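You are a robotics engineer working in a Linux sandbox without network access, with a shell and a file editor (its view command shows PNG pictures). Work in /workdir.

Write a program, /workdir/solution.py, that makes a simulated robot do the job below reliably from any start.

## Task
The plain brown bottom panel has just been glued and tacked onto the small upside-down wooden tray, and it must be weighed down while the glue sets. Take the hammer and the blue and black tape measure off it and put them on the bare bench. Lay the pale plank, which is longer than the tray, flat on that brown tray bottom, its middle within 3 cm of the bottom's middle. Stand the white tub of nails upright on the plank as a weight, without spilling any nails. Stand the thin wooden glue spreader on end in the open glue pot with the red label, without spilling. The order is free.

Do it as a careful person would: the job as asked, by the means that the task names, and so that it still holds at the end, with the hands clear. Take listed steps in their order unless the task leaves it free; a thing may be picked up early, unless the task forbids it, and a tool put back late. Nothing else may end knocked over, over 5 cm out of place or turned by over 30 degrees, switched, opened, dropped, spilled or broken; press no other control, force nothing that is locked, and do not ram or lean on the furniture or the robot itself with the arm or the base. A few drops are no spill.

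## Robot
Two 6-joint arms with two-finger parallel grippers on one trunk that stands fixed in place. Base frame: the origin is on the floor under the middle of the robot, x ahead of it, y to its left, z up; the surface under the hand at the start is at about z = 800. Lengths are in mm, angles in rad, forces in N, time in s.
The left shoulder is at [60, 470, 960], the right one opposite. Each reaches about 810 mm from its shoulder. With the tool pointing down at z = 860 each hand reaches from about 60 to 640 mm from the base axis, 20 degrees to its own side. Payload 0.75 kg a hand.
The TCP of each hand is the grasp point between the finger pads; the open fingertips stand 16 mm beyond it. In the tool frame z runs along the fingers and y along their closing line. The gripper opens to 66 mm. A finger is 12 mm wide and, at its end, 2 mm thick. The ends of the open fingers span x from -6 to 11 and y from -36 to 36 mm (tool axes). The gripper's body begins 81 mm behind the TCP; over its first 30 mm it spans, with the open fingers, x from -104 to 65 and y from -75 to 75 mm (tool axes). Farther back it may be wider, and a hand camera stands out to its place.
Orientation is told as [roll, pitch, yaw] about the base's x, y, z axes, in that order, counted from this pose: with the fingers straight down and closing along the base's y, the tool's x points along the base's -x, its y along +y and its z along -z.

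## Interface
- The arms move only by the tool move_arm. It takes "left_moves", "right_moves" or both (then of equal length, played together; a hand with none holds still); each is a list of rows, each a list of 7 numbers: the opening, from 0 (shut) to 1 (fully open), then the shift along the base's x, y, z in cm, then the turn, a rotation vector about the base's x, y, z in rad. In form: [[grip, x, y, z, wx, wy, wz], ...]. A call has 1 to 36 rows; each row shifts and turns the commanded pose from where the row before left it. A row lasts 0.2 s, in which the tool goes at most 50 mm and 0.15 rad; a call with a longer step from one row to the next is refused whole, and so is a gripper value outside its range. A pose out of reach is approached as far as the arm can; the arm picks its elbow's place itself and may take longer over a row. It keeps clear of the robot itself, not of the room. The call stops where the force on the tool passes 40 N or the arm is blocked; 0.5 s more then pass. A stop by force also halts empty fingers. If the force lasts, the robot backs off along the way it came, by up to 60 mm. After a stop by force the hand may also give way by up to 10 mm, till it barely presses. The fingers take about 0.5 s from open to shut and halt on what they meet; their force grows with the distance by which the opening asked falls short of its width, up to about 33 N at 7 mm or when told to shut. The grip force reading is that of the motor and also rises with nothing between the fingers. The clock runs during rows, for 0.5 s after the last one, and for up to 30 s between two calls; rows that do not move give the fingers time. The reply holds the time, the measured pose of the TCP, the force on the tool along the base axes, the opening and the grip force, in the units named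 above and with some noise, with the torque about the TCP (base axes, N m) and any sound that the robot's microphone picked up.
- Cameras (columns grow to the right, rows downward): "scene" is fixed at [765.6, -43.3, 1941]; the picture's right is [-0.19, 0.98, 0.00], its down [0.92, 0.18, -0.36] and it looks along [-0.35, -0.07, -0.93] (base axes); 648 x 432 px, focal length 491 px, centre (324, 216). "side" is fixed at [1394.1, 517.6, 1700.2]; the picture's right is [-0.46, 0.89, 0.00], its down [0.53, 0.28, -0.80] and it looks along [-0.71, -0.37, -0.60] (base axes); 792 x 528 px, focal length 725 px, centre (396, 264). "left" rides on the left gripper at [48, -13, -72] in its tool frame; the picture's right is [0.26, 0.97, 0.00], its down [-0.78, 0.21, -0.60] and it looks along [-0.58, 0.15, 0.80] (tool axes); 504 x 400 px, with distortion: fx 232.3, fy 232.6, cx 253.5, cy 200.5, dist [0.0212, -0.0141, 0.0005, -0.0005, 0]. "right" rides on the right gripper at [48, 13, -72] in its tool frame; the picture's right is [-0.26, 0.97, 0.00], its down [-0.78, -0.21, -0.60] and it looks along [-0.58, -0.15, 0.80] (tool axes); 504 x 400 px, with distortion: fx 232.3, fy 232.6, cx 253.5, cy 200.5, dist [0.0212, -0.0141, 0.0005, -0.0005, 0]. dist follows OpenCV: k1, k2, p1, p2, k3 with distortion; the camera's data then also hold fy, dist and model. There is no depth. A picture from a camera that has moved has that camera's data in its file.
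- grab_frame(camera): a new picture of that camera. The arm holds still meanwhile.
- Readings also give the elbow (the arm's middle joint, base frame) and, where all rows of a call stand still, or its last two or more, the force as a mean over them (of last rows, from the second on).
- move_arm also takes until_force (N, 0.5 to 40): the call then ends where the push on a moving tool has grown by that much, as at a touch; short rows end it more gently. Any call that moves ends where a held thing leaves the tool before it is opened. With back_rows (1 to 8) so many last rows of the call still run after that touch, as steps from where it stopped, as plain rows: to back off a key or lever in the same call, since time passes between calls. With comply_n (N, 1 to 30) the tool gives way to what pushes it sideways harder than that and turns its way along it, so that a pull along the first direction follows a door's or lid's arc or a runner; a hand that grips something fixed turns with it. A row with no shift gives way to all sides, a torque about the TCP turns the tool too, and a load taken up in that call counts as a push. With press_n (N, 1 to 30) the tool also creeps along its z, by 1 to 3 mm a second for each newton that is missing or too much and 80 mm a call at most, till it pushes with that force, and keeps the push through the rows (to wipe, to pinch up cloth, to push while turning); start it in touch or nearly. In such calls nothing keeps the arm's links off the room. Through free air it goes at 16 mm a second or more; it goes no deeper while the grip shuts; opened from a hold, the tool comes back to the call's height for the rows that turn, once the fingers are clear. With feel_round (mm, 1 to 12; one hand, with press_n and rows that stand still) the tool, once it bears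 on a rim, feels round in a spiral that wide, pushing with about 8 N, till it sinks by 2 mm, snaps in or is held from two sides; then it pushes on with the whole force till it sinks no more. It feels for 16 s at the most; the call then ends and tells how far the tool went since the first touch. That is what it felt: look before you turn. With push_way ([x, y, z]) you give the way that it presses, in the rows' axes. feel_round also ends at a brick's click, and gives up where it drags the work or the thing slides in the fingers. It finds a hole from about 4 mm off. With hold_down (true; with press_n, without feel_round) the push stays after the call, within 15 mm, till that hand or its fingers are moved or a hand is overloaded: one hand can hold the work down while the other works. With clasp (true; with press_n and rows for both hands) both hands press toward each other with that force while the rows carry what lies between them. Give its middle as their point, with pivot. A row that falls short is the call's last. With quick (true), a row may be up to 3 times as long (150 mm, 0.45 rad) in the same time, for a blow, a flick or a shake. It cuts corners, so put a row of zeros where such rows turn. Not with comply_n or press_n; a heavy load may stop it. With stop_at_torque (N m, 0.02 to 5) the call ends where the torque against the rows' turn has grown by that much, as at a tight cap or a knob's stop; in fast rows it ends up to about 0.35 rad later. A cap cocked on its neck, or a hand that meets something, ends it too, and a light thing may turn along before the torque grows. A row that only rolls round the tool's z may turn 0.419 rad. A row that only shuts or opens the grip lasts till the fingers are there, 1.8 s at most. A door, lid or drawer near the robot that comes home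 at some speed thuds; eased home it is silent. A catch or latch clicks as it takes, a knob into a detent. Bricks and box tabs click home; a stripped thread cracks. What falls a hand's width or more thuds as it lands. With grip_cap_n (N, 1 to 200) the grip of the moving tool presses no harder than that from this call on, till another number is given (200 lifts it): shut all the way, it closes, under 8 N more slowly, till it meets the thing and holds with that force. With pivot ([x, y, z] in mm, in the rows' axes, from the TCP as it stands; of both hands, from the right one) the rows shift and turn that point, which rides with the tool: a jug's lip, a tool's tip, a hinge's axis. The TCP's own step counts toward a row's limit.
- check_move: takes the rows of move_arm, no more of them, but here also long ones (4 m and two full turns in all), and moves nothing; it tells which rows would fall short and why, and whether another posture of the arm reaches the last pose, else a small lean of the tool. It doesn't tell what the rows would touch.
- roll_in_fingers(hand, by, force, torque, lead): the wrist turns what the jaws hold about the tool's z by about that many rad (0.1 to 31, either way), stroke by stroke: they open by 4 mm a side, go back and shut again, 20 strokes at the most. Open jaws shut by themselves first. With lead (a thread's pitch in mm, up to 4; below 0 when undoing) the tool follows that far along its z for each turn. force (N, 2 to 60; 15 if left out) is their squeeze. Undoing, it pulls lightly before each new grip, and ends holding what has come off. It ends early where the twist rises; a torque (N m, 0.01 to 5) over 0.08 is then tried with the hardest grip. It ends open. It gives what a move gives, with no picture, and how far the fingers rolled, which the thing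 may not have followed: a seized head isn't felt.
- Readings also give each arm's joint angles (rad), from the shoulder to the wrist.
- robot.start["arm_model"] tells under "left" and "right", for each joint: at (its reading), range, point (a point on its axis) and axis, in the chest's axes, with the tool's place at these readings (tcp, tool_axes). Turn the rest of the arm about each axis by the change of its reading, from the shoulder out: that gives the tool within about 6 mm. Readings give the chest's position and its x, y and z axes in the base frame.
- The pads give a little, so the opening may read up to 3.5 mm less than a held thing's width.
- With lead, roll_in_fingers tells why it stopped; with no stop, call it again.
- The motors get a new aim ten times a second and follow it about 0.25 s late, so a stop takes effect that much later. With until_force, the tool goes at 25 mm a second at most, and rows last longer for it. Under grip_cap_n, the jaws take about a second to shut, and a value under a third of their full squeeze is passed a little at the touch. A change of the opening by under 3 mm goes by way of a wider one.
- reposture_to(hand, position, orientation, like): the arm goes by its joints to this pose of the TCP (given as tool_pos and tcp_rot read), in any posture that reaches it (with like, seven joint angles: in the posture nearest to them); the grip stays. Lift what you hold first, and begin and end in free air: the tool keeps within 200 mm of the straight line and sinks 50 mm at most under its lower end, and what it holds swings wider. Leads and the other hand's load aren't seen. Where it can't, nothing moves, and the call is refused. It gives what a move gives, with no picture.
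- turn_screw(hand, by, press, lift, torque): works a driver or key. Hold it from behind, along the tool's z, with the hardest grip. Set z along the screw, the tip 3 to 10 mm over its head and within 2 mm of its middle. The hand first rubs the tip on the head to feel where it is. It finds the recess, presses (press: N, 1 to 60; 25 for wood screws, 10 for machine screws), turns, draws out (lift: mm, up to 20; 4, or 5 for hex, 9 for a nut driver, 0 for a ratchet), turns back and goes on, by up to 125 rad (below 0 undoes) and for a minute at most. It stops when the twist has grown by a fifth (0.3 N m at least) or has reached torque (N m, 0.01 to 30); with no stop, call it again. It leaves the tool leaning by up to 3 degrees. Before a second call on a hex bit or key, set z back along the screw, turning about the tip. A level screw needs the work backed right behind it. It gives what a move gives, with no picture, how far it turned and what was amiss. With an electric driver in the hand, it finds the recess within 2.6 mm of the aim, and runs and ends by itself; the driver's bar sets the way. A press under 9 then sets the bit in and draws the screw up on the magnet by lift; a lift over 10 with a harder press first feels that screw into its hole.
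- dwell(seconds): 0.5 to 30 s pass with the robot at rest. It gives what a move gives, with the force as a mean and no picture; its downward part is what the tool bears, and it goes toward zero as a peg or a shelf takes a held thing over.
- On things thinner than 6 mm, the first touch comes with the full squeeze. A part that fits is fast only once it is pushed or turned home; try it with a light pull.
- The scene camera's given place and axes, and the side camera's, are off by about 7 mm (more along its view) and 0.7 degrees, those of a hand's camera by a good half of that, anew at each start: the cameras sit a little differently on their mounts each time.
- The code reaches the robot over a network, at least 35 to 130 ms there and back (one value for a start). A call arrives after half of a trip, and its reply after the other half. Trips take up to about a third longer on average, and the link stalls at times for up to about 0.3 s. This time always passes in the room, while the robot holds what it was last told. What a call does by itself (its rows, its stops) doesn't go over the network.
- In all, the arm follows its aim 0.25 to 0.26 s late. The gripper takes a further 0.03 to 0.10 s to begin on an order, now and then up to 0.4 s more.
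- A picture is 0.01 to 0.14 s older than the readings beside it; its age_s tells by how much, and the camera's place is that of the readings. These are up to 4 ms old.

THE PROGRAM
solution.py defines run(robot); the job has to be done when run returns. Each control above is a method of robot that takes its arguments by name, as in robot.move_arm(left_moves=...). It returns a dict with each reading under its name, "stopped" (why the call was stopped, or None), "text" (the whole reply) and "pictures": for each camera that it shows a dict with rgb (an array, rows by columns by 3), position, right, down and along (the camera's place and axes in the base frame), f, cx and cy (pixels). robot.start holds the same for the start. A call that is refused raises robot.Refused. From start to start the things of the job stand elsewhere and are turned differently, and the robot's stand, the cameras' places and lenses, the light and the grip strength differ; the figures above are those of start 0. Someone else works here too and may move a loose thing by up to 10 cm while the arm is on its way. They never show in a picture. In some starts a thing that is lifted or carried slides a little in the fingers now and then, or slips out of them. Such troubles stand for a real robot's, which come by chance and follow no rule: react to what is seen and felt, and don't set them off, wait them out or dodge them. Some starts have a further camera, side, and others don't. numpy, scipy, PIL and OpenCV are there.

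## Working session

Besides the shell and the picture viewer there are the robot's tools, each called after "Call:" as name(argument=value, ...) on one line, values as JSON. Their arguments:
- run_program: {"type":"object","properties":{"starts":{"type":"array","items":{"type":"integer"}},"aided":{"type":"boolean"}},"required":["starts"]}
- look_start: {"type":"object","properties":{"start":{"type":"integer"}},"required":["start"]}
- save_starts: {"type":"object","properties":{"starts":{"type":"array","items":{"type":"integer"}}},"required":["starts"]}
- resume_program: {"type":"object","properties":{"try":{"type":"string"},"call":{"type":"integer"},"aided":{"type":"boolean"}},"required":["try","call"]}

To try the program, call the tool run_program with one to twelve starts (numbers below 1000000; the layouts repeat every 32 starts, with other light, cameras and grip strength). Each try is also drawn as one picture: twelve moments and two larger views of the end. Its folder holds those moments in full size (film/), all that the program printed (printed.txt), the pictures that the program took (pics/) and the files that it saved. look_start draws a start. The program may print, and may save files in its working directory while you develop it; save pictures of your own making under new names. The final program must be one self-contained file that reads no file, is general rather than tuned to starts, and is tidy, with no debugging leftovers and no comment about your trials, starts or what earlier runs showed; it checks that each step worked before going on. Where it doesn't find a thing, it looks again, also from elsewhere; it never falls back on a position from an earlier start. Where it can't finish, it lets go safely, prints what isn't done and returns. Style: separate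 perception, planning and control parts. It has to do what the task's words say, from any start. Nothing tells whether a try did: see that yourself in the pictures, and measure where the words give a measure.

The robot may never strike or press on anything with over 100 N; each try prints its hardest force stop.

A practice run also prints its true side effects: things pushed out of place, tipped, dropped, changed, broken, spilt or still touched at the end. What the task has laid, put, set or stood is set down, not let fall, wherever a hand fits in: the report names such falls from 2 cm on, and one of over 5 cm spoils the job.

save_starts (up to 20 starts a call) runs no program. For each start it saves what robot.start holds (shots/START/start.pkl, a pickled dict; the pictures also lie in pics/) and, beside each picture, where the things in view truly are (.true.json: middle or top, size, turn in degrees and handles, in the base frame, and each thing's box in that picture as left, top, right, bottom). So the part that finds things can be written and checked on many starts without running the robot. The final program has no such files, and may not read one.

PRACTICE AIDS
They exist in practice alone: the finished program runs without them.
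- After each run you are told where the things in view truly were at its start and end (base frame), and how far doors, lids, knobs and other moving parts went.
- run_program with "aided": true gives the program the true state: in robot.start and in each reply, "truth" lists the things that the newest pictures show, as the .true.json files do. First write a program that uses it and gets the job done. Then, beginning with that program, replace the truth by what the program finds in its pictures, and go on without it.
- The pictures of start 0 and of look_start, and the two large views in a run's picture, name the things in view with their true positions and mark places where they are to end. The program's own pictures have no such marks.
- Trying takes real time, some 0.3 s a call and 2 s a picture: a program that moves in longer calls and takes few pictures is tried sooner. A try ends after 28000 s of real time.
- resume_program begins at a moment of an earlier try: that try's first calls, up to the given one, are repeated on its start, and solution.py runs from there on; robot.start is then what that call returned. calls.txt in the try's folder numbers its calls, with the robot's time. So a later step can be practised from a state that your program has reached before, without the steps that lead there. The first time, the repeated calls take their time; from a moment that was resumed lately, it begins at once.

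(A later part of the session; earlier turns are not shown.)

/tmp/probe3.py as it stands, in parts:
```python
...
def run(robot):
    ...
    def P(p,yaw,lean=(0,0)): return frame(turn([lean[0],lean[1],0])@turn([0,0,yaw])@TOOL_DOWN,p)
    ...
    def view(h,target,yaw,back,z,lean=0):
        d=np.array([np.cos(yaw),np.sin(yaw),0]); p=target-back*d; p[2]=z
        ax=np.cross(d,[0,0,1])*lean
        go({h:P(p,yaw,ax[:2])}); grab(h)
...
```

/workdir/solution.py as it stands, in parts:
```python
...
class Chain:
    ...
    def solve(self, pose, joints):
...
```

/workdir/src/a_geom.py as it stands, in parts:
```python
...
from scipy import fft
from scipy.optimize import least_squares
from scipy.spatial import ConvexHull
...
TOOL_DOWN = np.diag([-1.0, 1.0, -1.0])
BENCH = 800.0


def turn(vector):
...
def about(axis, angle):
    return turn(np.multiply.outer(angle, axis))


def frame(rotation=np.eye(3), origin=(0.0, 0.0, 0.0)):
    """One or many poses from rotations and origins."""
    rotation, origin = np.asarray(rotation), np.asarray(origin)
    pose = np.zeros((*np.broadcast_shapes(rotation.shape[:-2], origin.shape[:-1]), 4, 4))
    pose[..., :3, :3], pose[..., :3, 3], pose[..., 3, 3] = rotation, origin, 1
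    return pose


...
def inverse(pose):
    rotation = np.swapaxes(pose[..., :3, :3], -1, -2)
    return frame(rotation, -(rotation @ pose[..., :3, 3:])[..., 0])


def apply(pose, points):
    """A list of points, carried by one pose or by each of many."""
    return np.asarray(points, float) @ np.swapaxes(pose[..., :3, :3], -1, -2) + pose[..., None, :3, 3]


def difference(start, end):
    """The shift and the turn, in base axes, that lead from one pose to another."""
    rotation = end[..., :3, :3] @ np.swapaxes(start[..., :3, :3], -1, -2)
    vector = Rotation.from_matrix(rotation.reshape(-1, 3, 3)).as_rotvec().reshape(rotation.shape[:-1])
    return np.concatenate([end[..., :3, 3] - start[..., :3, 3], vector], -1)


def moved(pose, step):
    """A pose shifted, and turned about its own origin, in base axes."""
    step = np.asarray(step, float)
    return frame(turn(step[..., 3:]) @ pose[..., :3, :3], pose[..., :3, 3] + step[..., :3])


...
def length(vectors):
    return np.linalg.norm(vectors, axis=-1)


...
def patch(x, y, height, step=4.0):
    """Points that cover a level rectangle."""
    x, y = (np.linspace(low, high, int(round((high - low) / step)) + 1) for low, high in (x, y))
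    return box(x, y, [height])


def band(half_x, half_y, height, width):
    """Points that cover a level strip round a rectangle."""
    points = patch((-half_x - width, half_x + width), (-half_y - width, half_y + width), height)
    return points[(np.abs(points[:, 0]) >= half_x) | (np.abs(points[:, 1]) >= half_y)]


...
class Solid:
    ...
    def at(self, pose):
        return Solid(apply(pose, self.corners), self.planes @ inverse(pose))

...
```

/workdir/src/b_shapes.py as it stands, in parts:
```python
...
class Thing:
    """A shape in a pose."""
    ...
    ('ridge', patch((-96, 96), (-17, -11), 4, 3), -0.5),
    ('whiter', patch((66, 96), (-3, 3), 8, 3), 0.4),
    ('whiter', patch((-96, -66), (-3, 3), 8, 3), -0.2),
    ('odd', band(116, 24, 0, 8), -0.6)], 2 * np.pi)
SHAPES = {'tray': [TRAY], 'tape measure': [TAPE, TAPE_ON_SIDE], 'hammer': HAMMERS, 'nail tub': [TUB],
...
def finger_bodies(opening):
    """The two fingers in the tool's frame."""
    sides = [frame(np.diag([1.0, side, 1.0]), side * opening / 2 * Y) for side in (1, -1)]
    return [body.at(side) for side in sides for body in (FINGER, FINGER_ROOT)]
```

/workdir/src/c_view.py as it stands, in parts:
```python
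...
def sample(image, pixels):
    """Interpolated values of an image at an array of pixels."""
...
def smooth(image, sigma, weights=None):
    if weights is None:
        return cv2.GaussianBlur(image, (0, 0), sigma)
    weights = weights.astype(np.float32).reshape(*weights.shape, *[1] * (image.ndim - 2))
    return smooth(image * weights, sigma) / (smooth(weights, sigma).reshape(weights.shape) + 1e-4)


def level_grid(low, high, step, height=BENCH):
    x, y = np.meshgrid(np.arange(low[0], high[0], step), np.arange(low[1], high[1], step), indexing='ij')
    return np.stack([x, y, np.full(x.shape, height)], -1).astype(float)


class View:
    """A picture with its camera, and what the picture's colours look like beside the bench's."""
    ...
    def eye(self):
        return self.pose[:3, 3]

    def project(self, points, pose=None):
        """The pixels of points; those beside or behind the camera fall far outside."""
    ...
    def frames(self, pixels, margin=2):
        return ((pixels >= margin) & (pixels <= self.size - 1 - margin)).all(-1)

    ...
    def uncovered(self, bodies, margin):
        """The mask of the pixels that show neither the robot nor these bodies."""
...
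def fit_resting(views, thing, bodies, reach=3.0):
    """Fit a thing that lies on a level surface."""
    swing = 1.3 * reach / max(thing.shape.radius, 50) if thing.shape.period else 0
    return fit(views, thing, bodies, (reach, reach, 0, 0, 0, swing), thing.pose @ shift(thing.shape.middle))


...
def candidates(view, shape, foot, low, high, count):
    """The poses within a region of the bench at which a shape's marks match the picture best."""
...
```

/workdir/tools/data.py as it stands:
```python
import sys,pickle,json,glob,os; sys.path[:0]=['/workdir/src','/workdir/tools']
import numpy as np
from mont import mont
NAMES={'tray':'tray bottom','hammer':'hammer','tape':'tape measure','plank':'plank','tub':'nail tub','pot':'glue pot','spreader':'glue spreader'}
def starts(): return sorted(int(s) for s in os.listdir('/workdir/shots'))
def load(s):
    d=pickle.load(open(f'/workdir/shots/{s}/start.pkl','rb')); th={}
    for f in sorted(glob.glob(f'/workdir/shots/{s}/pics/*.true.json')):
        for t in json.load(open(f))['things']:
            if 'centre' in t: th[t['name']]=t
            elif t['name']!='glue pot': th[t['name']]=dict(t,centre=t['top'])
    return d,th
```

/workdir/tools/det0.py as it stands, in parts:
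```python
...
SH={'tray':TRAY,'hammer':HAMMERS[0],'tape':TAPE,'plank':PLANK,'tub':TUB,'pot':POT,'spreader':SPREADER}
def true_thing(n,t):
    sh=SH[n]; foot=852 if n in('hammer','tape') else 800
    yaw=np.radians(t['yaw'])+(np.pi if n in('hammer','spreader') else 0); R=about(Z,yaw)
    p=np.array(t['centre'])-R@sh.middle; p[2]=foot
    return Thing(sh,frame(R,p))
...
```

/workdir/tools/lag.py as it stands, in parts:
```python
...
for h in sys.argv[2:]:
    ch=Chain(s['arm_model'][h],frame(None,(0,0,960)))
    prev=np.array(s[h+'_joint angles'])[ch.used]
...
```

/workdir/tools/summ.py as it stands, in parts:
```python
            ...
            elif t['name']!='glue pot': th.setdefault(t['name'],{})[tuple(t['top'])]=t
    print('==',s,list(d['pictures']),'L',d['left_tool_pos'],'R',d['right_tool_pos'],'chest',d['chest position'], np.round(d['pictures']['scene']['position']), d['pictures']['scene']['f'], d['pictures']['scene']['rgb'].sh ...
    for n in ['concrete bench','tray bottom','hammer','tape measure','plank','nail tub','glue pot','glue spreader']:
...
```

```bash
cd /workdir; python3 - <<'E'
p='src/b_shapes.py'; s=open(p).read()
s=s.replace("""    ('whiter', patch((66, 96), (-3, 3), 8, 3), 0.4),
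    ('whiter', patch((-96, -66), (-3, 3), 8, 3), -0.2),
    ('odd', band(116, 24, 0, 8), -0.6)], 2 * np.pi)""","""    ('whiter', patch((66, 96), (-3, 3), 8, 3), 0.7),
    ('whiter', patch((-96, 40), (-3, 3), 8, 3), -0.7),
    ('odd', band(114, 20, 0, 12), -1.2)], 2 * np.pi)""")
open(p,'w').write(s)
E
cat > src/d_arm.py <<'E'
from c_view import *


class BenchMap:
    """The bench's speckle as the scene camera shows it, laid out flat."""

    STEP = 1.5
    GRID = level_grid((100, -1000), (1200, 1000), STEP)

    def __init__(self, view, bodies):
        self.speckle, self.valid = self.flatten(view, self.GRID, bodies)

    @staticmethod
    def flatten(view, grid, bodies):
        lit = cv2.erode((smooth(view.rgb.max(2), 1.5) > 75).astype(np.uint8), np.ones((7, 7)))
        pixels = view.project(grid)
        valid = view.frames(pixels) & (sample(lit * view.uncovered(bodies, 6), pixels) > 0.99)
        light = sample(view.tones[..., 0], pixels)
        return np.tanh((smooth(light, 1.0, valid) - smooth(light, 4.5, valid)) / 0.1) * valid, valid

    def matches(self, view, bodies, half, reach):
        """Bench points as the view takes them to lie, and where the map has them."""
        corner = np.clip(((view.eye[:2] - 450 - self.GRID[0, 0, :2]) / self.STEP).astype(int), 0, None)
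        window = np.s_[corner[0]:corner[0] + 600, corner[1]:corner[1] + 600]
        grid, known = self.GRID[window], self.speckle[window]
        speckle, valid = self.flatten(view, grid, bodies)
        sharp = length(grid - view.eye) ** 2 < 3.6 * view.focal[0] * (view.eye[2] - BENCH)
        usable = cv2.blur((valid & sharp & self.valid[window]).astype(np.float32), (2 * half + 1,) * 2) > 0.85
        seen, mapped, far = [], [], half + reach
        for i, j in product(range(far, len(grid) - far, half), range(far, grid.shape[1] - far, half)):
            if not usable[i, j]:
                continue
            score = cv2.matchTemplate(known[i - far:i + far + 1, j - far:j + far + 1],
                                      speckle[i - half:i + half + 1, j - half:j + half + 1], cv2.TM_CCOEFF_NORMED)
            a, b = np.unravel_index(score.argmax(), score.shape)
            if score[a, b] > 0.35 and 0 < a < 2 * reach and 0 < b < 2 * reach:
                before, after = score[[a - 1, a], [b, b - 1]], score[[a + 1, a], [b, b + 1]]
                peak = np.array([a, b]) + (after - before) / (2 * (2 * score[a, b] - after - before) + 1e-9)
                seen.append(grid[i, j])
                mapped.append(grid[i, j, :2] + self.STEP * (peak - reach))
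        return np.reshape(seen, (-1, 3)), np.reshape(mapped, (-1, 2))

    def locate(self, view, bodies, reach):
        """Set a hand camera's pose by the speckle, sought within a reach.

        Returns the covariance of that pose, or None if the picture does not match the map.
        """
        assumed = view.pose
        for half, cells in ((13, int(reach / self.STEP)), (12, 5), (10, 3)):
            seen, mapped = self.matches(view, bodies, half, cells)
            if len(seen) >= 8:
                agree = cv2.findHomography(seen[:, :2], mapped, cv2.RANSAC, 2.5)[1].ravel() > 0
            if len(seen) < 8 or agree.sum() < max(8, 0.15 * len(seen)):
                view.pose = assumed
                return None
            rays, mapped = (seen[agree] - view.eye) @ view.pose[:3, :3], mapped[agree]

            def misses(step):
                pose = moved(assumed, step)
                ways = rays @ pose[:3, :3].T
                hits = pose[:2, 3] + ways[:, :2] * ((BENCH - pose[2, 3]) / ways[:, 2:])
                return np.r_[(hits - mapped).ravel(), step / STEP_SCALE / 25]

            result = least_squares(misses, difference(assumed, view.pose), loss='cauchy', f_scale=0.8,
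                                   x_scale=STEP_SCALE)
            view.pose = moved(assumed, result.x)
        if (np.abs(result.fun[:-6]) < 0.8).sum() < max(30, len(seen)):
            view.pose = assumed
            return None
        return np.linalg.inv(result.jac.T @ result.jac)


def finger_edges(opening):
    """Points on the fingers' edges as the hand's camera sees them: each with the edge's way and a point inside."""
    edges = [((8.3, 2.1, 15.8), (18.75, 24.8, -36), 0.04, 0.6, 14), ((-1.5, 0, 15.8), (-19.9, 5.05, -36), 0.04, 0.85, 16),
             ((8.3, 0, 15.8), (-1.5, 0, 15.8), 0.25, 0.75, 5)]
    rows = []
    for side, (start, end, first, last, count) in product((1, -1), edges):
        start, end, inside = ((np.array(point) + opening / 2 * Y) * (1, side, 1) for point in (start, end, (2, 3, 0)))
        rows += [(start + share * (end - start), end - start, inside) for share in np.linspace(first, last, count)]
    return np.moveaxis(np.array(rows), 1, 0)


def locate_mount(view, mount, opening):
    """The camera's true pose on the gripper, from the dark fingers in its picture; None if they are unclear."""
    points, ways, inside = finger_edges(opening)
    brightness = view.rgb.max(2).astype(np.float32)
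    spread, step = np.array([3, 3, 4, 0.005, 0.005, 0.005]), np.zeros(6)
    for reach in (30, 15, 6, 4):
        pixels, ahead, within = (view.project(p, moved(mount, step)) for p in (points, points + ways / 100, inside))
        normals = (ahead - pixels)[:, ::-1] * (1, -1)
        normals *= (np.sign(((pixels - within) * normals).sum(1)) / length(normals))[:, None]
        offsets = np.arange(-reach, reach + 0.01, 0.25)
        profiles = sample(brightness, pixels[:, None] + offsets[:, None] * normals[:, None])
        dark = np.pad(profiles, ((0, 0), (6, 0)), 'edge')[:, :-14] < 95
        rises = (profiles[:, 8:] - profiles[:, :-8]) * dark * np.exp(-0.5 * (offsets[4:-4] / reach) ** 2)
        found = (rises.max(1) > 25) & view.frames(pixels)
        edges = pixels + offsets[4:-4][rises.argmax(1), None] * normals

        def misses(step):
            return np.r_[((view.project(points, moved(mount, step)) - edges) * normals).sum(1)[found], step / spread]

        result = least_squares(misses, step, loss='soft_l1', f_scale=reach / 6, x_scale=spread)
        step = result.x
    return moved(mount, step) if (np.abs(result.fun[:-6]) < 1).sum() > 0.75 * len(points) else None


# ======================================================================================
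# Arm model
# ======================================================================================

class Arm:
    """Kinematics of one arm in its elbow-up posture, and what has been learnt of its readings' error."""

    UPPER, FOREARM, HAND, ELBOW_OFFSET = 305.9, 300.0, 200.0, 0.196

    def __init__(self, start, side):
        model = start['arm_model'][side]
        chest = frame(np.array(start['chest axes']).T, start['chest position'])
        self.shoulder = apply(chest, model['point'])[1]
        self.limits = np.delete(model['range'], 2, 0)
        self.limits[4, 0] = 0.15
        self.sightings = []
        self._joints, self._weights, self._shares = np.zeros((0, 6)), np.zeros((0, 6)), None

    def joints(self, poses):
        """The joint angles for tool poses, and how far the wrist then is from the shoulder."""
        x, y, z = np.moveaxis(poses[..., :3, 3] - self.HAND * poses[..., :3, 2] - self.shoulder, -1, 0)
        stretch = np.sqrt(x * x + y * y + z * z)
        cosine = (stretch ** 2 - self.UPPER ** 2 - self.FOREARM ** 2) / (2 * self.UPPER * self.FOREARM)
        bend = np.arccos(np.clip(cosine, -1, 1))
        upper = np.arctan2(np.hypot(x, y), z) - np.arctan2(np.sin(bend), self.UPPER / self.FOREARM + np.cos(bend))
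        waist = np.arctan2(y, x)
        wrist = about(Y, -upper - bend) @ about(Z, -waist) @ poses[..., :3, :3]
        return np.stack([waist, upper - self.ELBOW_OFFSET, bend + self.ELBOW_OFFSET,
                         np.arctan2(wrist[..., 1, 2], wrist[..., 0, 2]), np.arccos(np.clip(wrist[..., 2, 2], -1, 1)),
                         np.arctan2(wrist[..., 2, 1], -wrist[..., 2, 0])], -1), stretch

    def links(self, joints):
        """The tool's pose, and for every joint a point on its axis and that axis."""
        waist, shoulder, elbow, twist, bend, roll = np.moveaxis(joints, -1, 0)
        plane = about(Z, waist)
        forearm = plane @ about(Y, shoulder + elbow)
        hand = forearm @ about(Z, twist) @ about(Y, bend)
        elbow_place = self.shoulder + self.UPPER * (plane @ about(Y, shoulder + self.ELBOW_OFFSET))[..., 2]
        wrist_place = elbow_place + self.FOREARM * forearm[..., 2]
        points = np.broadcast_arrays(self.shoulder, self.shoulder, elbow_place, *[wrist_place] * 3)
        axes = plane[..., 2], plane[..., 1], plane[..., 1], forearm[..., 2], hand[..., 1], hand[..., 2]
        tool = frame(hand @ about(Z, roll), wrist_place + self.HAND * hand[..., 2])
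        return tool, np.stack(points, -2), np.stack(axes, -2)

    def _causes(self, joints):
        """The error of the tool's pose that a usual amount of each likely cause would give."""
        tool, points, axes = self.links(joints)
        place = tool[..., None, :3, 3]
        level = np.broadcast_to(np.eye(3), tool[..., :3, :3].shape)
        lever = length((place - points)[..., :2])[..., None] / 400

        def turned(axes, points):
            return np.concatenate([np.cross(axes, place - points), axes], -1)

        return np.concatenate([
            np.concatenate([level, 0 * level], -1) * P_MAP,
            turned(level, (450, 0, BENCH)) * R_MAP,
            np.concatenate([place - (450, 0, BENCH), 0 * place], -1) * S_MAP,
            turned(axes, points) * J_OFF,
            (turned(axes, points) * lever)[..., 1:3, :] * J_SAG,
            np.concatenate([np.swapaxes(tool[..., :3, :3], -1, -2), 0 * level], -1) * P_TOOL,
            turned(np.swapaxes(tool[..., :3, :3], -1, -2), place) * R_TOOL], -2)

    def _nearness(self, joints):
        return np.exp(-0.5 * (((joints[..., None, :] - self._joints) / NEAR) ** 2).sum(-1))

    def learn(self, reading, true, covariance):
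        """Take in where the tool truly was at a reading: Gaussian process regression over the posture."""
        self.sightings.append((self.joints(reading)[0], difference(reading, true), covariance + np.diag(FLOOR ** 2)))
        self._joints, errors, noises = (np.array(column) for column in zip(*self.sightings))
        causes = np.concatenate(self._causes(self._joints), 1)
        total = causes.T @ causes + np.kron(self._nearness(self._joints), np.diag(REST ** 2)) + block_diag(*noises)
        weights = np.linalg.solve(total, errors.ravel())
        self._shares, self._weights = causes @ weights, weights.reshape(-1, 6) * REST ** 2

    def error(self, readings):
        if not self.sightings:
            return np.zeros((*readings.shape[:-2], 6))
        joints = self.joints(readings)[0]
        return self._shares @ self._causes(joints) + self._nearness(joints) @ self._weights

    def true(self, readings):
        return moved(readings, self.error(readings))

    def reading(self, poses):
        """What the tool's pose will read when it truly is at these poses."""
        return moved(poses, -self.error(moved(poses, -self.error(poses))))


P_MAP, R_MAP, S_MAP, J_OFF, J_SAG, P_TOOL, R_TOOL = 12, 0.012, 0.01, 0.01, 0.01, 3, 0.04
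NEAR = np.array([1, 0.6, 0.6, 1.5, 1, 1.5])
FLOOR = np.array([0.5, 0.5, 0.5, 0.002, 0.002, 0.002])
REST = np.array([2, 2, 2, 0.012, 0.012, 0.012])
E
python3 - <<'E'
p='/workdir/src/a_geom.py'; s=open(p).read()
s=s.replace("BENCH = 800.0\n","BENCH = 800.0\nSTEP_SCALE = np.array([1, 1, 1, 0.004, 0.004, 0.004])\n").replace("from scipy.optimize","from scipy.linalg import block_diag\nfrom scipy.optimize")
open(p,'w').write(s)
E
cat > tools/reg1.py <<'E'
from det0 import *
from d_arm import *
np.set_printoptions(suppress=True,linewidth=150,precision=1)
def rpose(r,h): return frame(Rotation.from_euler('xyz',r[h+'_tcp_rot']).as_matrix()@TOOL_DOWN, r[h+'_tool_pos'])
def proc(run):
    log=pickle.load(open(f'/workdir/runs/{run}/log.pkl','rb')); st=log[0]['r']; out={'left':[],'right':[]}
    s=int(run.split('start')[1]); _,th=load(s)
    arms={h:Arm(st,h) for h in out}; mounts={}; nominal={}
    for h in out:
        v=View(st['pictures'][h]); nominal[h]=inverse(rpose(st,h))@v.pose; mounts[h]=locate_mount(v,nominal[h],66)
    for e in log:
        if e['kind']=='pic' and e['cam'] in out and mounts[e['cam']] is None: h=e['cam']; mounts[h]=locate_mount(View(e['r']['pictures'][h]),nominal[h],66)
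    for e in log:
        if e['kind']=='move': last=e['r']
        if e['kind']!='pic' or e['cam']=='side': continue
        v=View(e['r']['pictures'][e['cam']]); h=e['cam']
        if h=='scene':
            T={}
            for n in SH:
                tt=true_thing(n,th[NAMES[n]]); c=candidates(v,SH[n],tt.place[2],tt.place[:2]-45,tt.place[:2]+45,1)
                T[n]=fit_resting([v],Thing(SH[n],c[0]),[])[0] if c else tt
            bodies=[b for t in T.values() for b in t.bodies]; B=BenchMap(v,bodies); scene=v; continue
        read=v.pose@inverse(nominal[h]); pred=arms[h].true(read); v.pose=pred@mounts[h]
        v.blockers=[(b.at(pred),2) for b in finger_bodies(last[h+'_opening'])]
        t=time.time(); cov=B.locate(v,bodies,60 if not arms[h].sightings else 24); t=time.time()-t
        if cov is None: print(run,h,read[:3,3],'FAILED'); continue
        true=v.pose@inverse(mounts[h]); A=np.eye(6); A[:3,3:]=np.cross(true[:3,3]-v.eye,np.eye(3)); cov=A@cov@A.T
        d=difference(pred,true); out[h].append((read,true,cov,v,t,d))
        arms[h].learn(read,true,cov)
    return run,out,st,T,scene
if __name__=='__main__':
    res=Pool(2).map(proc,['005_start0','005_start3','005_start6','005_start9','010_start17','010_start22'])
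    pickle.dump(res,open('/tmp/reg1.pkl','wb'))
    for run,out,*_ in res[3:5]:
        for h in out:
            for read,true,cov,v,t,d in out[h]: k=[1,1,1,57,57,57]; print(run[-3:],h[0],read[:3,3].round(),'err',difference(read,true)*k,'pred',d*k,'sd',np.sqrt(np.diag(cov))[[0,1,2]],round(t,2))
E
cd tools; export OMP_NUM_THREADS=1; python3 reg1.py
```

```text
010_start17 right [ 348.4 -129.1  919.6] FAILED
rt9 l [497. 395. 980.] err [-3.9 -3.6 -0.  -1.9 -0.8  3.3] pred [-3.9 -3.6 -0.  -1.9 -0.8  3.3] sd [0.2 0.2 0.2] 0.32
rt9 l [382. 246. 998.] err [-3.5 -2.4  0.6 -1.8  0.3  3.5] pred [-0.8  1.6  0.4 -1.8  0.6 -0.1] sd [0.2 0.2 0.3] 0.31
rt9 l [382. 245. 984.] err [-3.5 -1.7  0.4 -1.8  0.4  3.6] pred [-0.2  0.7 -0.2  0.1  0.   0.1] sd [0.2 0.2 0.3] 0.32
rt9 l [ 305.  268. 1028.] err [-4.1 -2.6  1.3 -2.5  0.5  3.2] pred [ 0.1 -0.9  1.5 -0.3  0.  -0.2] sd [0.3 0.3 0.3] 0.31
rt9 l [520. 316. 991.] err [-4.2 -3.1  0.2 -1.6 -0.1  3.3] pred [-0.3  0.1 -0.6 -0.2 -0.   0.1] sd [0.2 0.2 0.2] 0.34
rt9 l [522. 316. 970.] err [-3.9 -3.2  0.1 -1.6 -0.1  3.4] pred [-0.   0.1 -0.1 -0.  -0.   0.1] sd [0.2 0.2 0.2] 0.29
rt9 l [556. 387. 989.] err [-4.5 -3.6  0.5 -1.8 -0.4  3.2] pred [-0.  -0.4  0.1 -0.  -0.3  0.1] sd [0.2 0.2 0.2] 0.35
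rt9 l [501. 384. 979.] err [-6.1 -2.  -0.6 -1.6 -0.5  3.3] pred [-0.2  0.  -0.2 -0.5 -0.2 -0.2] sd [0.2 0.2 0.1] 0.3
rt9 l [501. 385. 964.] err [-6.2 -1.8 -0.4 -1.6 -0.5  3.4] pred [-0.3  0.2  0.1  0.  -0.   0.1] sd [0.2 0.2 0.1] 0.3
rt9 l [591. 489. 995.] err [-5.  -1.8 -0.6 -2.2 -1.4  2.8] pred [ 0.2  0.4 -0.3  0.  -0.  -0.3] sd [0.2 0.4 0.4] 0.27
rt9 l [537. 187. 990.] err [-5.5 -0.9  0.3 -2.   0.3  3.2] pred [-0.4  0.6 -0.9  0.   0.1  0.1] sd [0.2 0.3 0.3] 0.29
rt9 l [539. 186. 975.] err [-5.3 -0.9  0.6 -2.   0.3  3.2] pred [-0.1  0.1  0.1 -0.   0.   0. ] sd [0.2 0.3 0.3] 0.28
rt9 r [ 437. -318.  997.] err [-4.5 -0.5 -5.2 -3.3  1.4  1.7] pred [-4.5 -0.5 -5.2 -3.3  1.4  1.7] sd [0.2 0.4 0.3] 0.31
rt9 r [ 379. -482. 1019.] err [-6.3  3.8 -3.8 -2.3  2.5  1.8] pred [-2.1  3.8 -0.2 -0.1  0.6 -0.6] sd [0.3 0.3 0.3] 0.33
rt9 r [ 381. -483. 1004.] err [-6.4  4.1 -3.6 -2.2  2.5  1.9] pred [-0.   0.5  0.2  0.   0.   0.1] sd [0.3 0.3 0.3] 0.36
rt9 r [ 552. -346. 1017.] err [-5.5  2.3 -3.5 -2.9  2.   1. ] pred [-0.8  1.2  1.2 -2.5 -0.6 -0.5] sd [0.2 0.2 0.2] 0.41
rt9 r [ 474. -218. 1026.] err [-4.1 -1.6 -2.4 -3.2  1.2  0.9] pred [-1.  -2.3  0.8 -0.2 -0.2 -0.1] sd [0.2 0.2 0.2] 0.46
rt9 r [ 476. -216.  997.] err [-4.1 -1.7 -2.  -3.2  1.2  1.2] pred [ 0.2 -0.1  0.1 -0.  -0.   0.1] sd [0.2 0.2 0.2] 0.36
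rt9 r [ 391. -310. 1005.] err [-3.7 -0.5 -7.7 -3.3  1.1  1.9] pred [ 0.   0.1 -1.  -0.4  0.2  0.3] sd [0.2 0.3 0.3] 0.27
rt9 r [ 344. -470. 1010.] err [-6.7  5.4 -6.6 -2.1  2.6  2.3] pred [ 0.   0.3 -0.1  0.2 -0.   0.3] sd [0.2 0.3 0.3] 0.32
rt9 r [ 341. -470.  991.] err [-6.7  5.5 -6.3 -2.   2.6  2.4] pred [ 0.3 -0.   0.1  0.   0.   0.1] sd [0.2 0.3 0.3] 0.31
rt9 r [ 554. -185. 1007.] err [-5.5  0.8 -7.1 -3.3  1.2  1.6] pred [-0.2  0.3 -1.  -0.1  0.1  0.1] sd [0.2 0.3 0.2] 0.29
rt9 r [ 470. -218. 1013.] err [-6.5  1.8 -9.7 -3.2  1.   2.5] pred [-0.8  0.9 -0.6  0.1  0.1  0.5] sd [0.4 0.5 0.3] 0.22
rt9 r [ 468. -219.  997.] err [-6.8  2.4 -9.6 -3.1  1.   2.7] pred [-0.   0.5 -0.1  0.   0.   0.1] sd [0.4 0.6 0.3] 0.22
t17 l [ 481.  172. 1003.] err [10.8 29.4  5.8 -3.2  4.1 -0.5] pred [10.8 29.4  5.8 -3.2  4.1 -0.5] sd [0.3 0.3 0.2] 0.36
t17 l [450. 192. 948.] err [11.2 29.8  4.  -3.1  4.   1.3] pred [ 1.2  1.2 -1.2 -0.1  0.2  2.3] sd [0.2 0.3 0.2] 0.29
t17 l [478. 320. 961.] err [17.  27.3  8.1 -4.6  2.1  0.9] pred [ 4.7 -1.1  4.8 -4.7 -1.6  0.8] sd [0.3 0.6 0.3] 0.29
t17 l [ 258.  150. 1001.] err [ 7.2 31.5  5.6 -1.4  5.   1. ] pred [-3.1  0.7 -4.4  0.6  0.9 -0.1] sd [0.5 0.6 0.4] 0.29
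t17 l [258. 297. 973.] err [10.2 27.5  6.5 -3.4  3.7  1.4] pred [-0.2 -0.8 -0.2 -1.1  0.4  0.6] sd [0.6 0.3 0.6] 0.25
t17 l [336. 473. 985.] err [13.6 23.8  5.  -4.9  1.6  1.4] pred [ 0.9 -4.7  2.2 -0.2 -0.   0.1] sd [0.2 0.3 0.2] 0.4
t17 l [351. 469. 911.] err [13.9 24.9  3.3 -4.4  1.6  2.7] pred [ 1.1  1.1 -1.  -0.3  0.4  0.6] sd [0.2 0.2 0.2] 0.37
t17 l [347. 489. 909.] err [14.9 27.4  4.  -4.5  1.4  2.5] pred [ 0.4  1.5 -0.1  0.  -0.3  0.3] sd [0.2 0.2 0.2] 0.35
t17 l [ 328.  132. 1063.] err [14.1 28.7  6.8 -3.9  3.4  0.1] pred [ 0.4  0.1 -4.1 -0.5 -0.3 -0.1] sd [2.7 1.2 3.9] 0.27
t17 l [ 328.  132. 1063.] err [13.7 28.9  7.5 -3.8  3.3  0.1] pred [-0.4  0.  -3.1 -0.3 -0.1 -0. ] sd [2.7 1.2 4. ] 0.27
t17 l [ 328.  131. 1064.] err [14.  28.7  6.7 -3.9  3.3  0.1] pred [-0.  -0.3 -3.5 -0.4 -0.  -0. ] sd [2.8 1.2 4.1] 0.28
t17 l [ 330.  400. 1010.] err [11.1 24.3  5.5 -4.5  2.8  1. ] pred [ 0.  -0.2  0.5 -0.1  0.1 -0.1] sd [0.2 0.3 0.1] 0.46
t17 l [ 330.  400. 1010.] err [11.3 24.5  5.6 -4.5  2.9  1. ] pred [ 0.2  0.1  0.2 -0.   0.1 -0. ] sd [0.2 0.3 0.2] 0.38
t17 l [ 330.  400. 1010.] err [11.1 24.4  5.6 -4.5  2.8  1. ] pred [-0.1 -0.   0.2 -0.  -0.  -0. ] sd [1.  0.3 0.2] 0.37
t17 l [ 329.  400. 1009.] err [11.  24.3  5.7 -4.5  2.8  1. ] pred [-0.1 -0.1  0.2  0.  -0.  -0. ] sd [0.9 0.3 0.1] 0.38
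t17 r [ 398. -129.  979.] err [ 4.8 22.7  2.8  1.1  0.7 -2.7] pred [ 4.8 22.7  2.8  1.1  0.7 -2.7] sd [1.2 0.5 1.2] 0.23
t17 r [ 407. -180.  971.] err [ 6.  22.6  2.3  1.1  0.9 -2.9] pred [ 2.1  0.3 -0.9  0.5 -0.4 -0.4] sd [0.3 0.4 0.2] 0.25
t17 r [ 454. -241.  932.] err [ 7.6 22.3  2.7  0.7  0.9 -2.8] pred [ 0.7  0.4  0.4  0.4 -0.3 -0.3] sd [0.4 0.5 0.3] 0.24
t17 r [ 515. -143.  990.] err [ 7.5 20.8  2.5  1.2  1.  -2.6] pred [ 1.9 -1.3 -0.6  0.1  0.1 -0. ] sd [0.3 0.3 0.2] 0.37
t17 r [475. -96. 974.] err [ 7.1 21.7  2.4  1.5  1.1 -2.7] pred [ 0.9  0.1 -0.1 -0.1  0.2 -0.1] sd [0.5 0.7 0.5] 0.3
t17 r [ 366. -145.  969.] err [ 5.  23.5  2.3  1.   0.8 -2.9] pred [-0.1  0.3 -0.1  0.  -0.  -0. ] sd [0.3 0.3 0.3] 0.24
t17 r [ 372. -159.  905.] err [ 6.1 24.3  2.   0.7  0.6 -3. ] pred [-0.4  1.  -0.2 -0.1  0.2 -0. ] sd [0.6 0.3 0.3] 0.28
t17 r [ 399. -399.  943.] err [ 3.4 22.3  0.7  0.9  0.1 -3. ] pred [-0.2  0.7 -0.5  0.  -0.1 -0.1] sd [1.7 2.5 0.7] 0.3
t17 r [ 398. -400.  943.] err [ 3.2 22.5  0.8  0.8  0.  -3. ] pred [-0.4  0.4  0.1 -0.1 -0.2  0. ] sd [2.3 2.9 0.9] 0.31
t17 r [ 398. -400.  943.] err [ 2.9 22.6  0.8  0.8 -0.1 -3.1] pred [-0.6  0.4  0.  -0.2 -0.3 -0.1] sd [2.4 1.2 0.6] 0.29
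t17 r [ 398. -400.  944.] err [ 3.1 22.6  0.7  0.8  0.  -3.1] pred [-0.4  0.2 -0.  -0.1 -0.1 -0. ] sd [1.2 0.9 0.5] 0.28
```

```bash
cd /workdir/tools; export OMP_NUM_THREADS=1; cat > gp1.py <<'E'
from reg1 import *
from scipy.optimize import minimize
res=pickle.load(open('/tmp/reg1.pkl','rb'))
S=[]
for run,out,st,*_ in res:
    for h in out:
        arm=Arm(st,h); o=out[h]; R=np.array([x[0] for x in o]); E=np.array([difference(x[0],x[1]) for x in o]); N=block_diag(*[x[2]*0.5 for x in o])
        q=arm.joints(R)[0]; tool,points,axes=arm.links(q); place=tool[:,None,:3,3]; level=np.broadcast_to(np.eye(3),tool[:,:3,:3].shape)
        turned=lambda a,p:np.concatenate([np.cross(a,place-p),a],-1); lever=length((place-points)[...,:2])[...,None]/400; TA=np.swapaxes(tool[:,:3,:3],-1,-2)
        F=dict(pmap=np.concatenate([level,0*level],-1),rmap=turned(level,(450,0,800)),smap=np.concatenate([place-(450,0,800),0*place],-1),joff=turned(axes,points),
          sag=(turned(axes,points)*lever)[:,1:3],ptool=np.concatenate([TA,0*level],-1),rtool=turned(TA,place),rbase=turned(level,place))
        F={k:np.concatenate(v,1) for k,v in F.items()}; F={k:v.T@v for k,v in F.items()}
        dq=(q[:,None]-q[None])**2; dp=((R[:,None,:3,3]-R[None,:,:3,3])**2).sum(-1); dr=((R[:,None,:3,:3]-R[None,:,:3,:3])**2).sum((-1,-2))/2
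        S.append((E.ravel(),N,F,dq,dp,dr))
def K(P,s):
    E,N,F,dq,dp,dr=s; n=len(dp); T=N+np.kron(np.eye(n),np.diag([P['fp']**2]*3+[P['fr']**2]*3))
    for k in F:
        if k in P: T=T+F[k]*P[k]**2
    if 'lq' in P: T=T+np.kron(np.exp(-.5*(dq[...,:3].sum(-1)/P['lq']**2+dq[...,3:].sum(-1)/P['lw']**2)),np.diag([P['qp']**2]*3+[P['qr']**2]*3))
    if 'lp' in P: T=T+np.kron(np.exp(-.5*(dp/P['lp']**2+dr/P['lr']**2)),np.diag([P['xp']**2]*3+[P['xr']**2]*3))
    return T
def nll(P):
    t=0
    for s in S: L=np.linalg.cholesky(K(P,s)); z=np.linalg.solve(L,s[0]); t+=z@z/2+np.log(np.diag(L)).sum()
    return t
def opt(P):
    ks=list(P); r=minimize(lambda x:nll(dict(zip(ks,np.exp(x)))),np.log([P[k] for k in ks]),method='L-BFGS-B',options=dict(maxiter=40)); P=dict(zip(ks,np.exp(r.x)))
    print(round(r.fun,1),{k:float('%.2g'%v) for k,v in P.items()}); return P
B=dict(fp=.2,fr=.001,pmap=12,rmap=.012,smap=.01,joff=.005,sag=.005,ptool=1,rtool=.01,rbase=.04)
opt(dict(B,lq=1,lw=2,qp=2,qr=.012)); opt(dict(B,lp=400,lr=2,xp=2,xr=.012))
opt(dict(fp=.2,fr=.001,pmap=12,rbase=.04,lp=400,lr=2,xp=4,xr=.012))
opt(dict(fp=.2,fr=.001,pmap=12,rbase=.04,ptool=1,rtool=.01,lp=400,lr=2,xp=4,xr=.012))
E
time python3 gp1.py
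```

```text
-2518.8 {'fp': 0.045, 'fr': 0.00029, 'pmap': 10.0, 'rmap': 0.0037, 'smap': 0.0067, 'joff': 0.024, 'sag': 0.002, 'ptool': 0.76, 'rtool': 0.0022, 'rbase': 5.9e-05, 'lq': 0.95, 'lw': 0.95, 'qp': 0.61, 'qr': 0.002}
-2529.0 {'fp': 0.059, 'fr': 0.00028, 'pmap': 10.0, 'rmap': 0.0033, 'smap': 0.0068, 'joff': 0.024, 'sag': 0.0023, 'ptool': 0.76, 'rtool': 0.0023, 'rbase': 4.6e-05, 'lp': 250.0, 'lr': 1.1, 'xp': 0.7, 'xr': 0.0023}
-1844.0 {'fp': 0.04, 'fr': 0.00028, 'pmap': 8.0, 'rbase': 0.01, 'lp': 500.0, 'lr': 2.0, 'xp': 5.9, 'xr': 0.036}
-1866.9 {'fp': 0.045, 'fr': 0.0003, 'pmap': 7.8, 'rbase': 0.0014, 'ptool': 1.0, 'rtool': 0.019, 'lp': 490.0, 'lr': 2.5, 'xp': 6.5, 'xr': 0.033}
real	0m5.860s
user	0m5.341s
sys	0m0.512s
```

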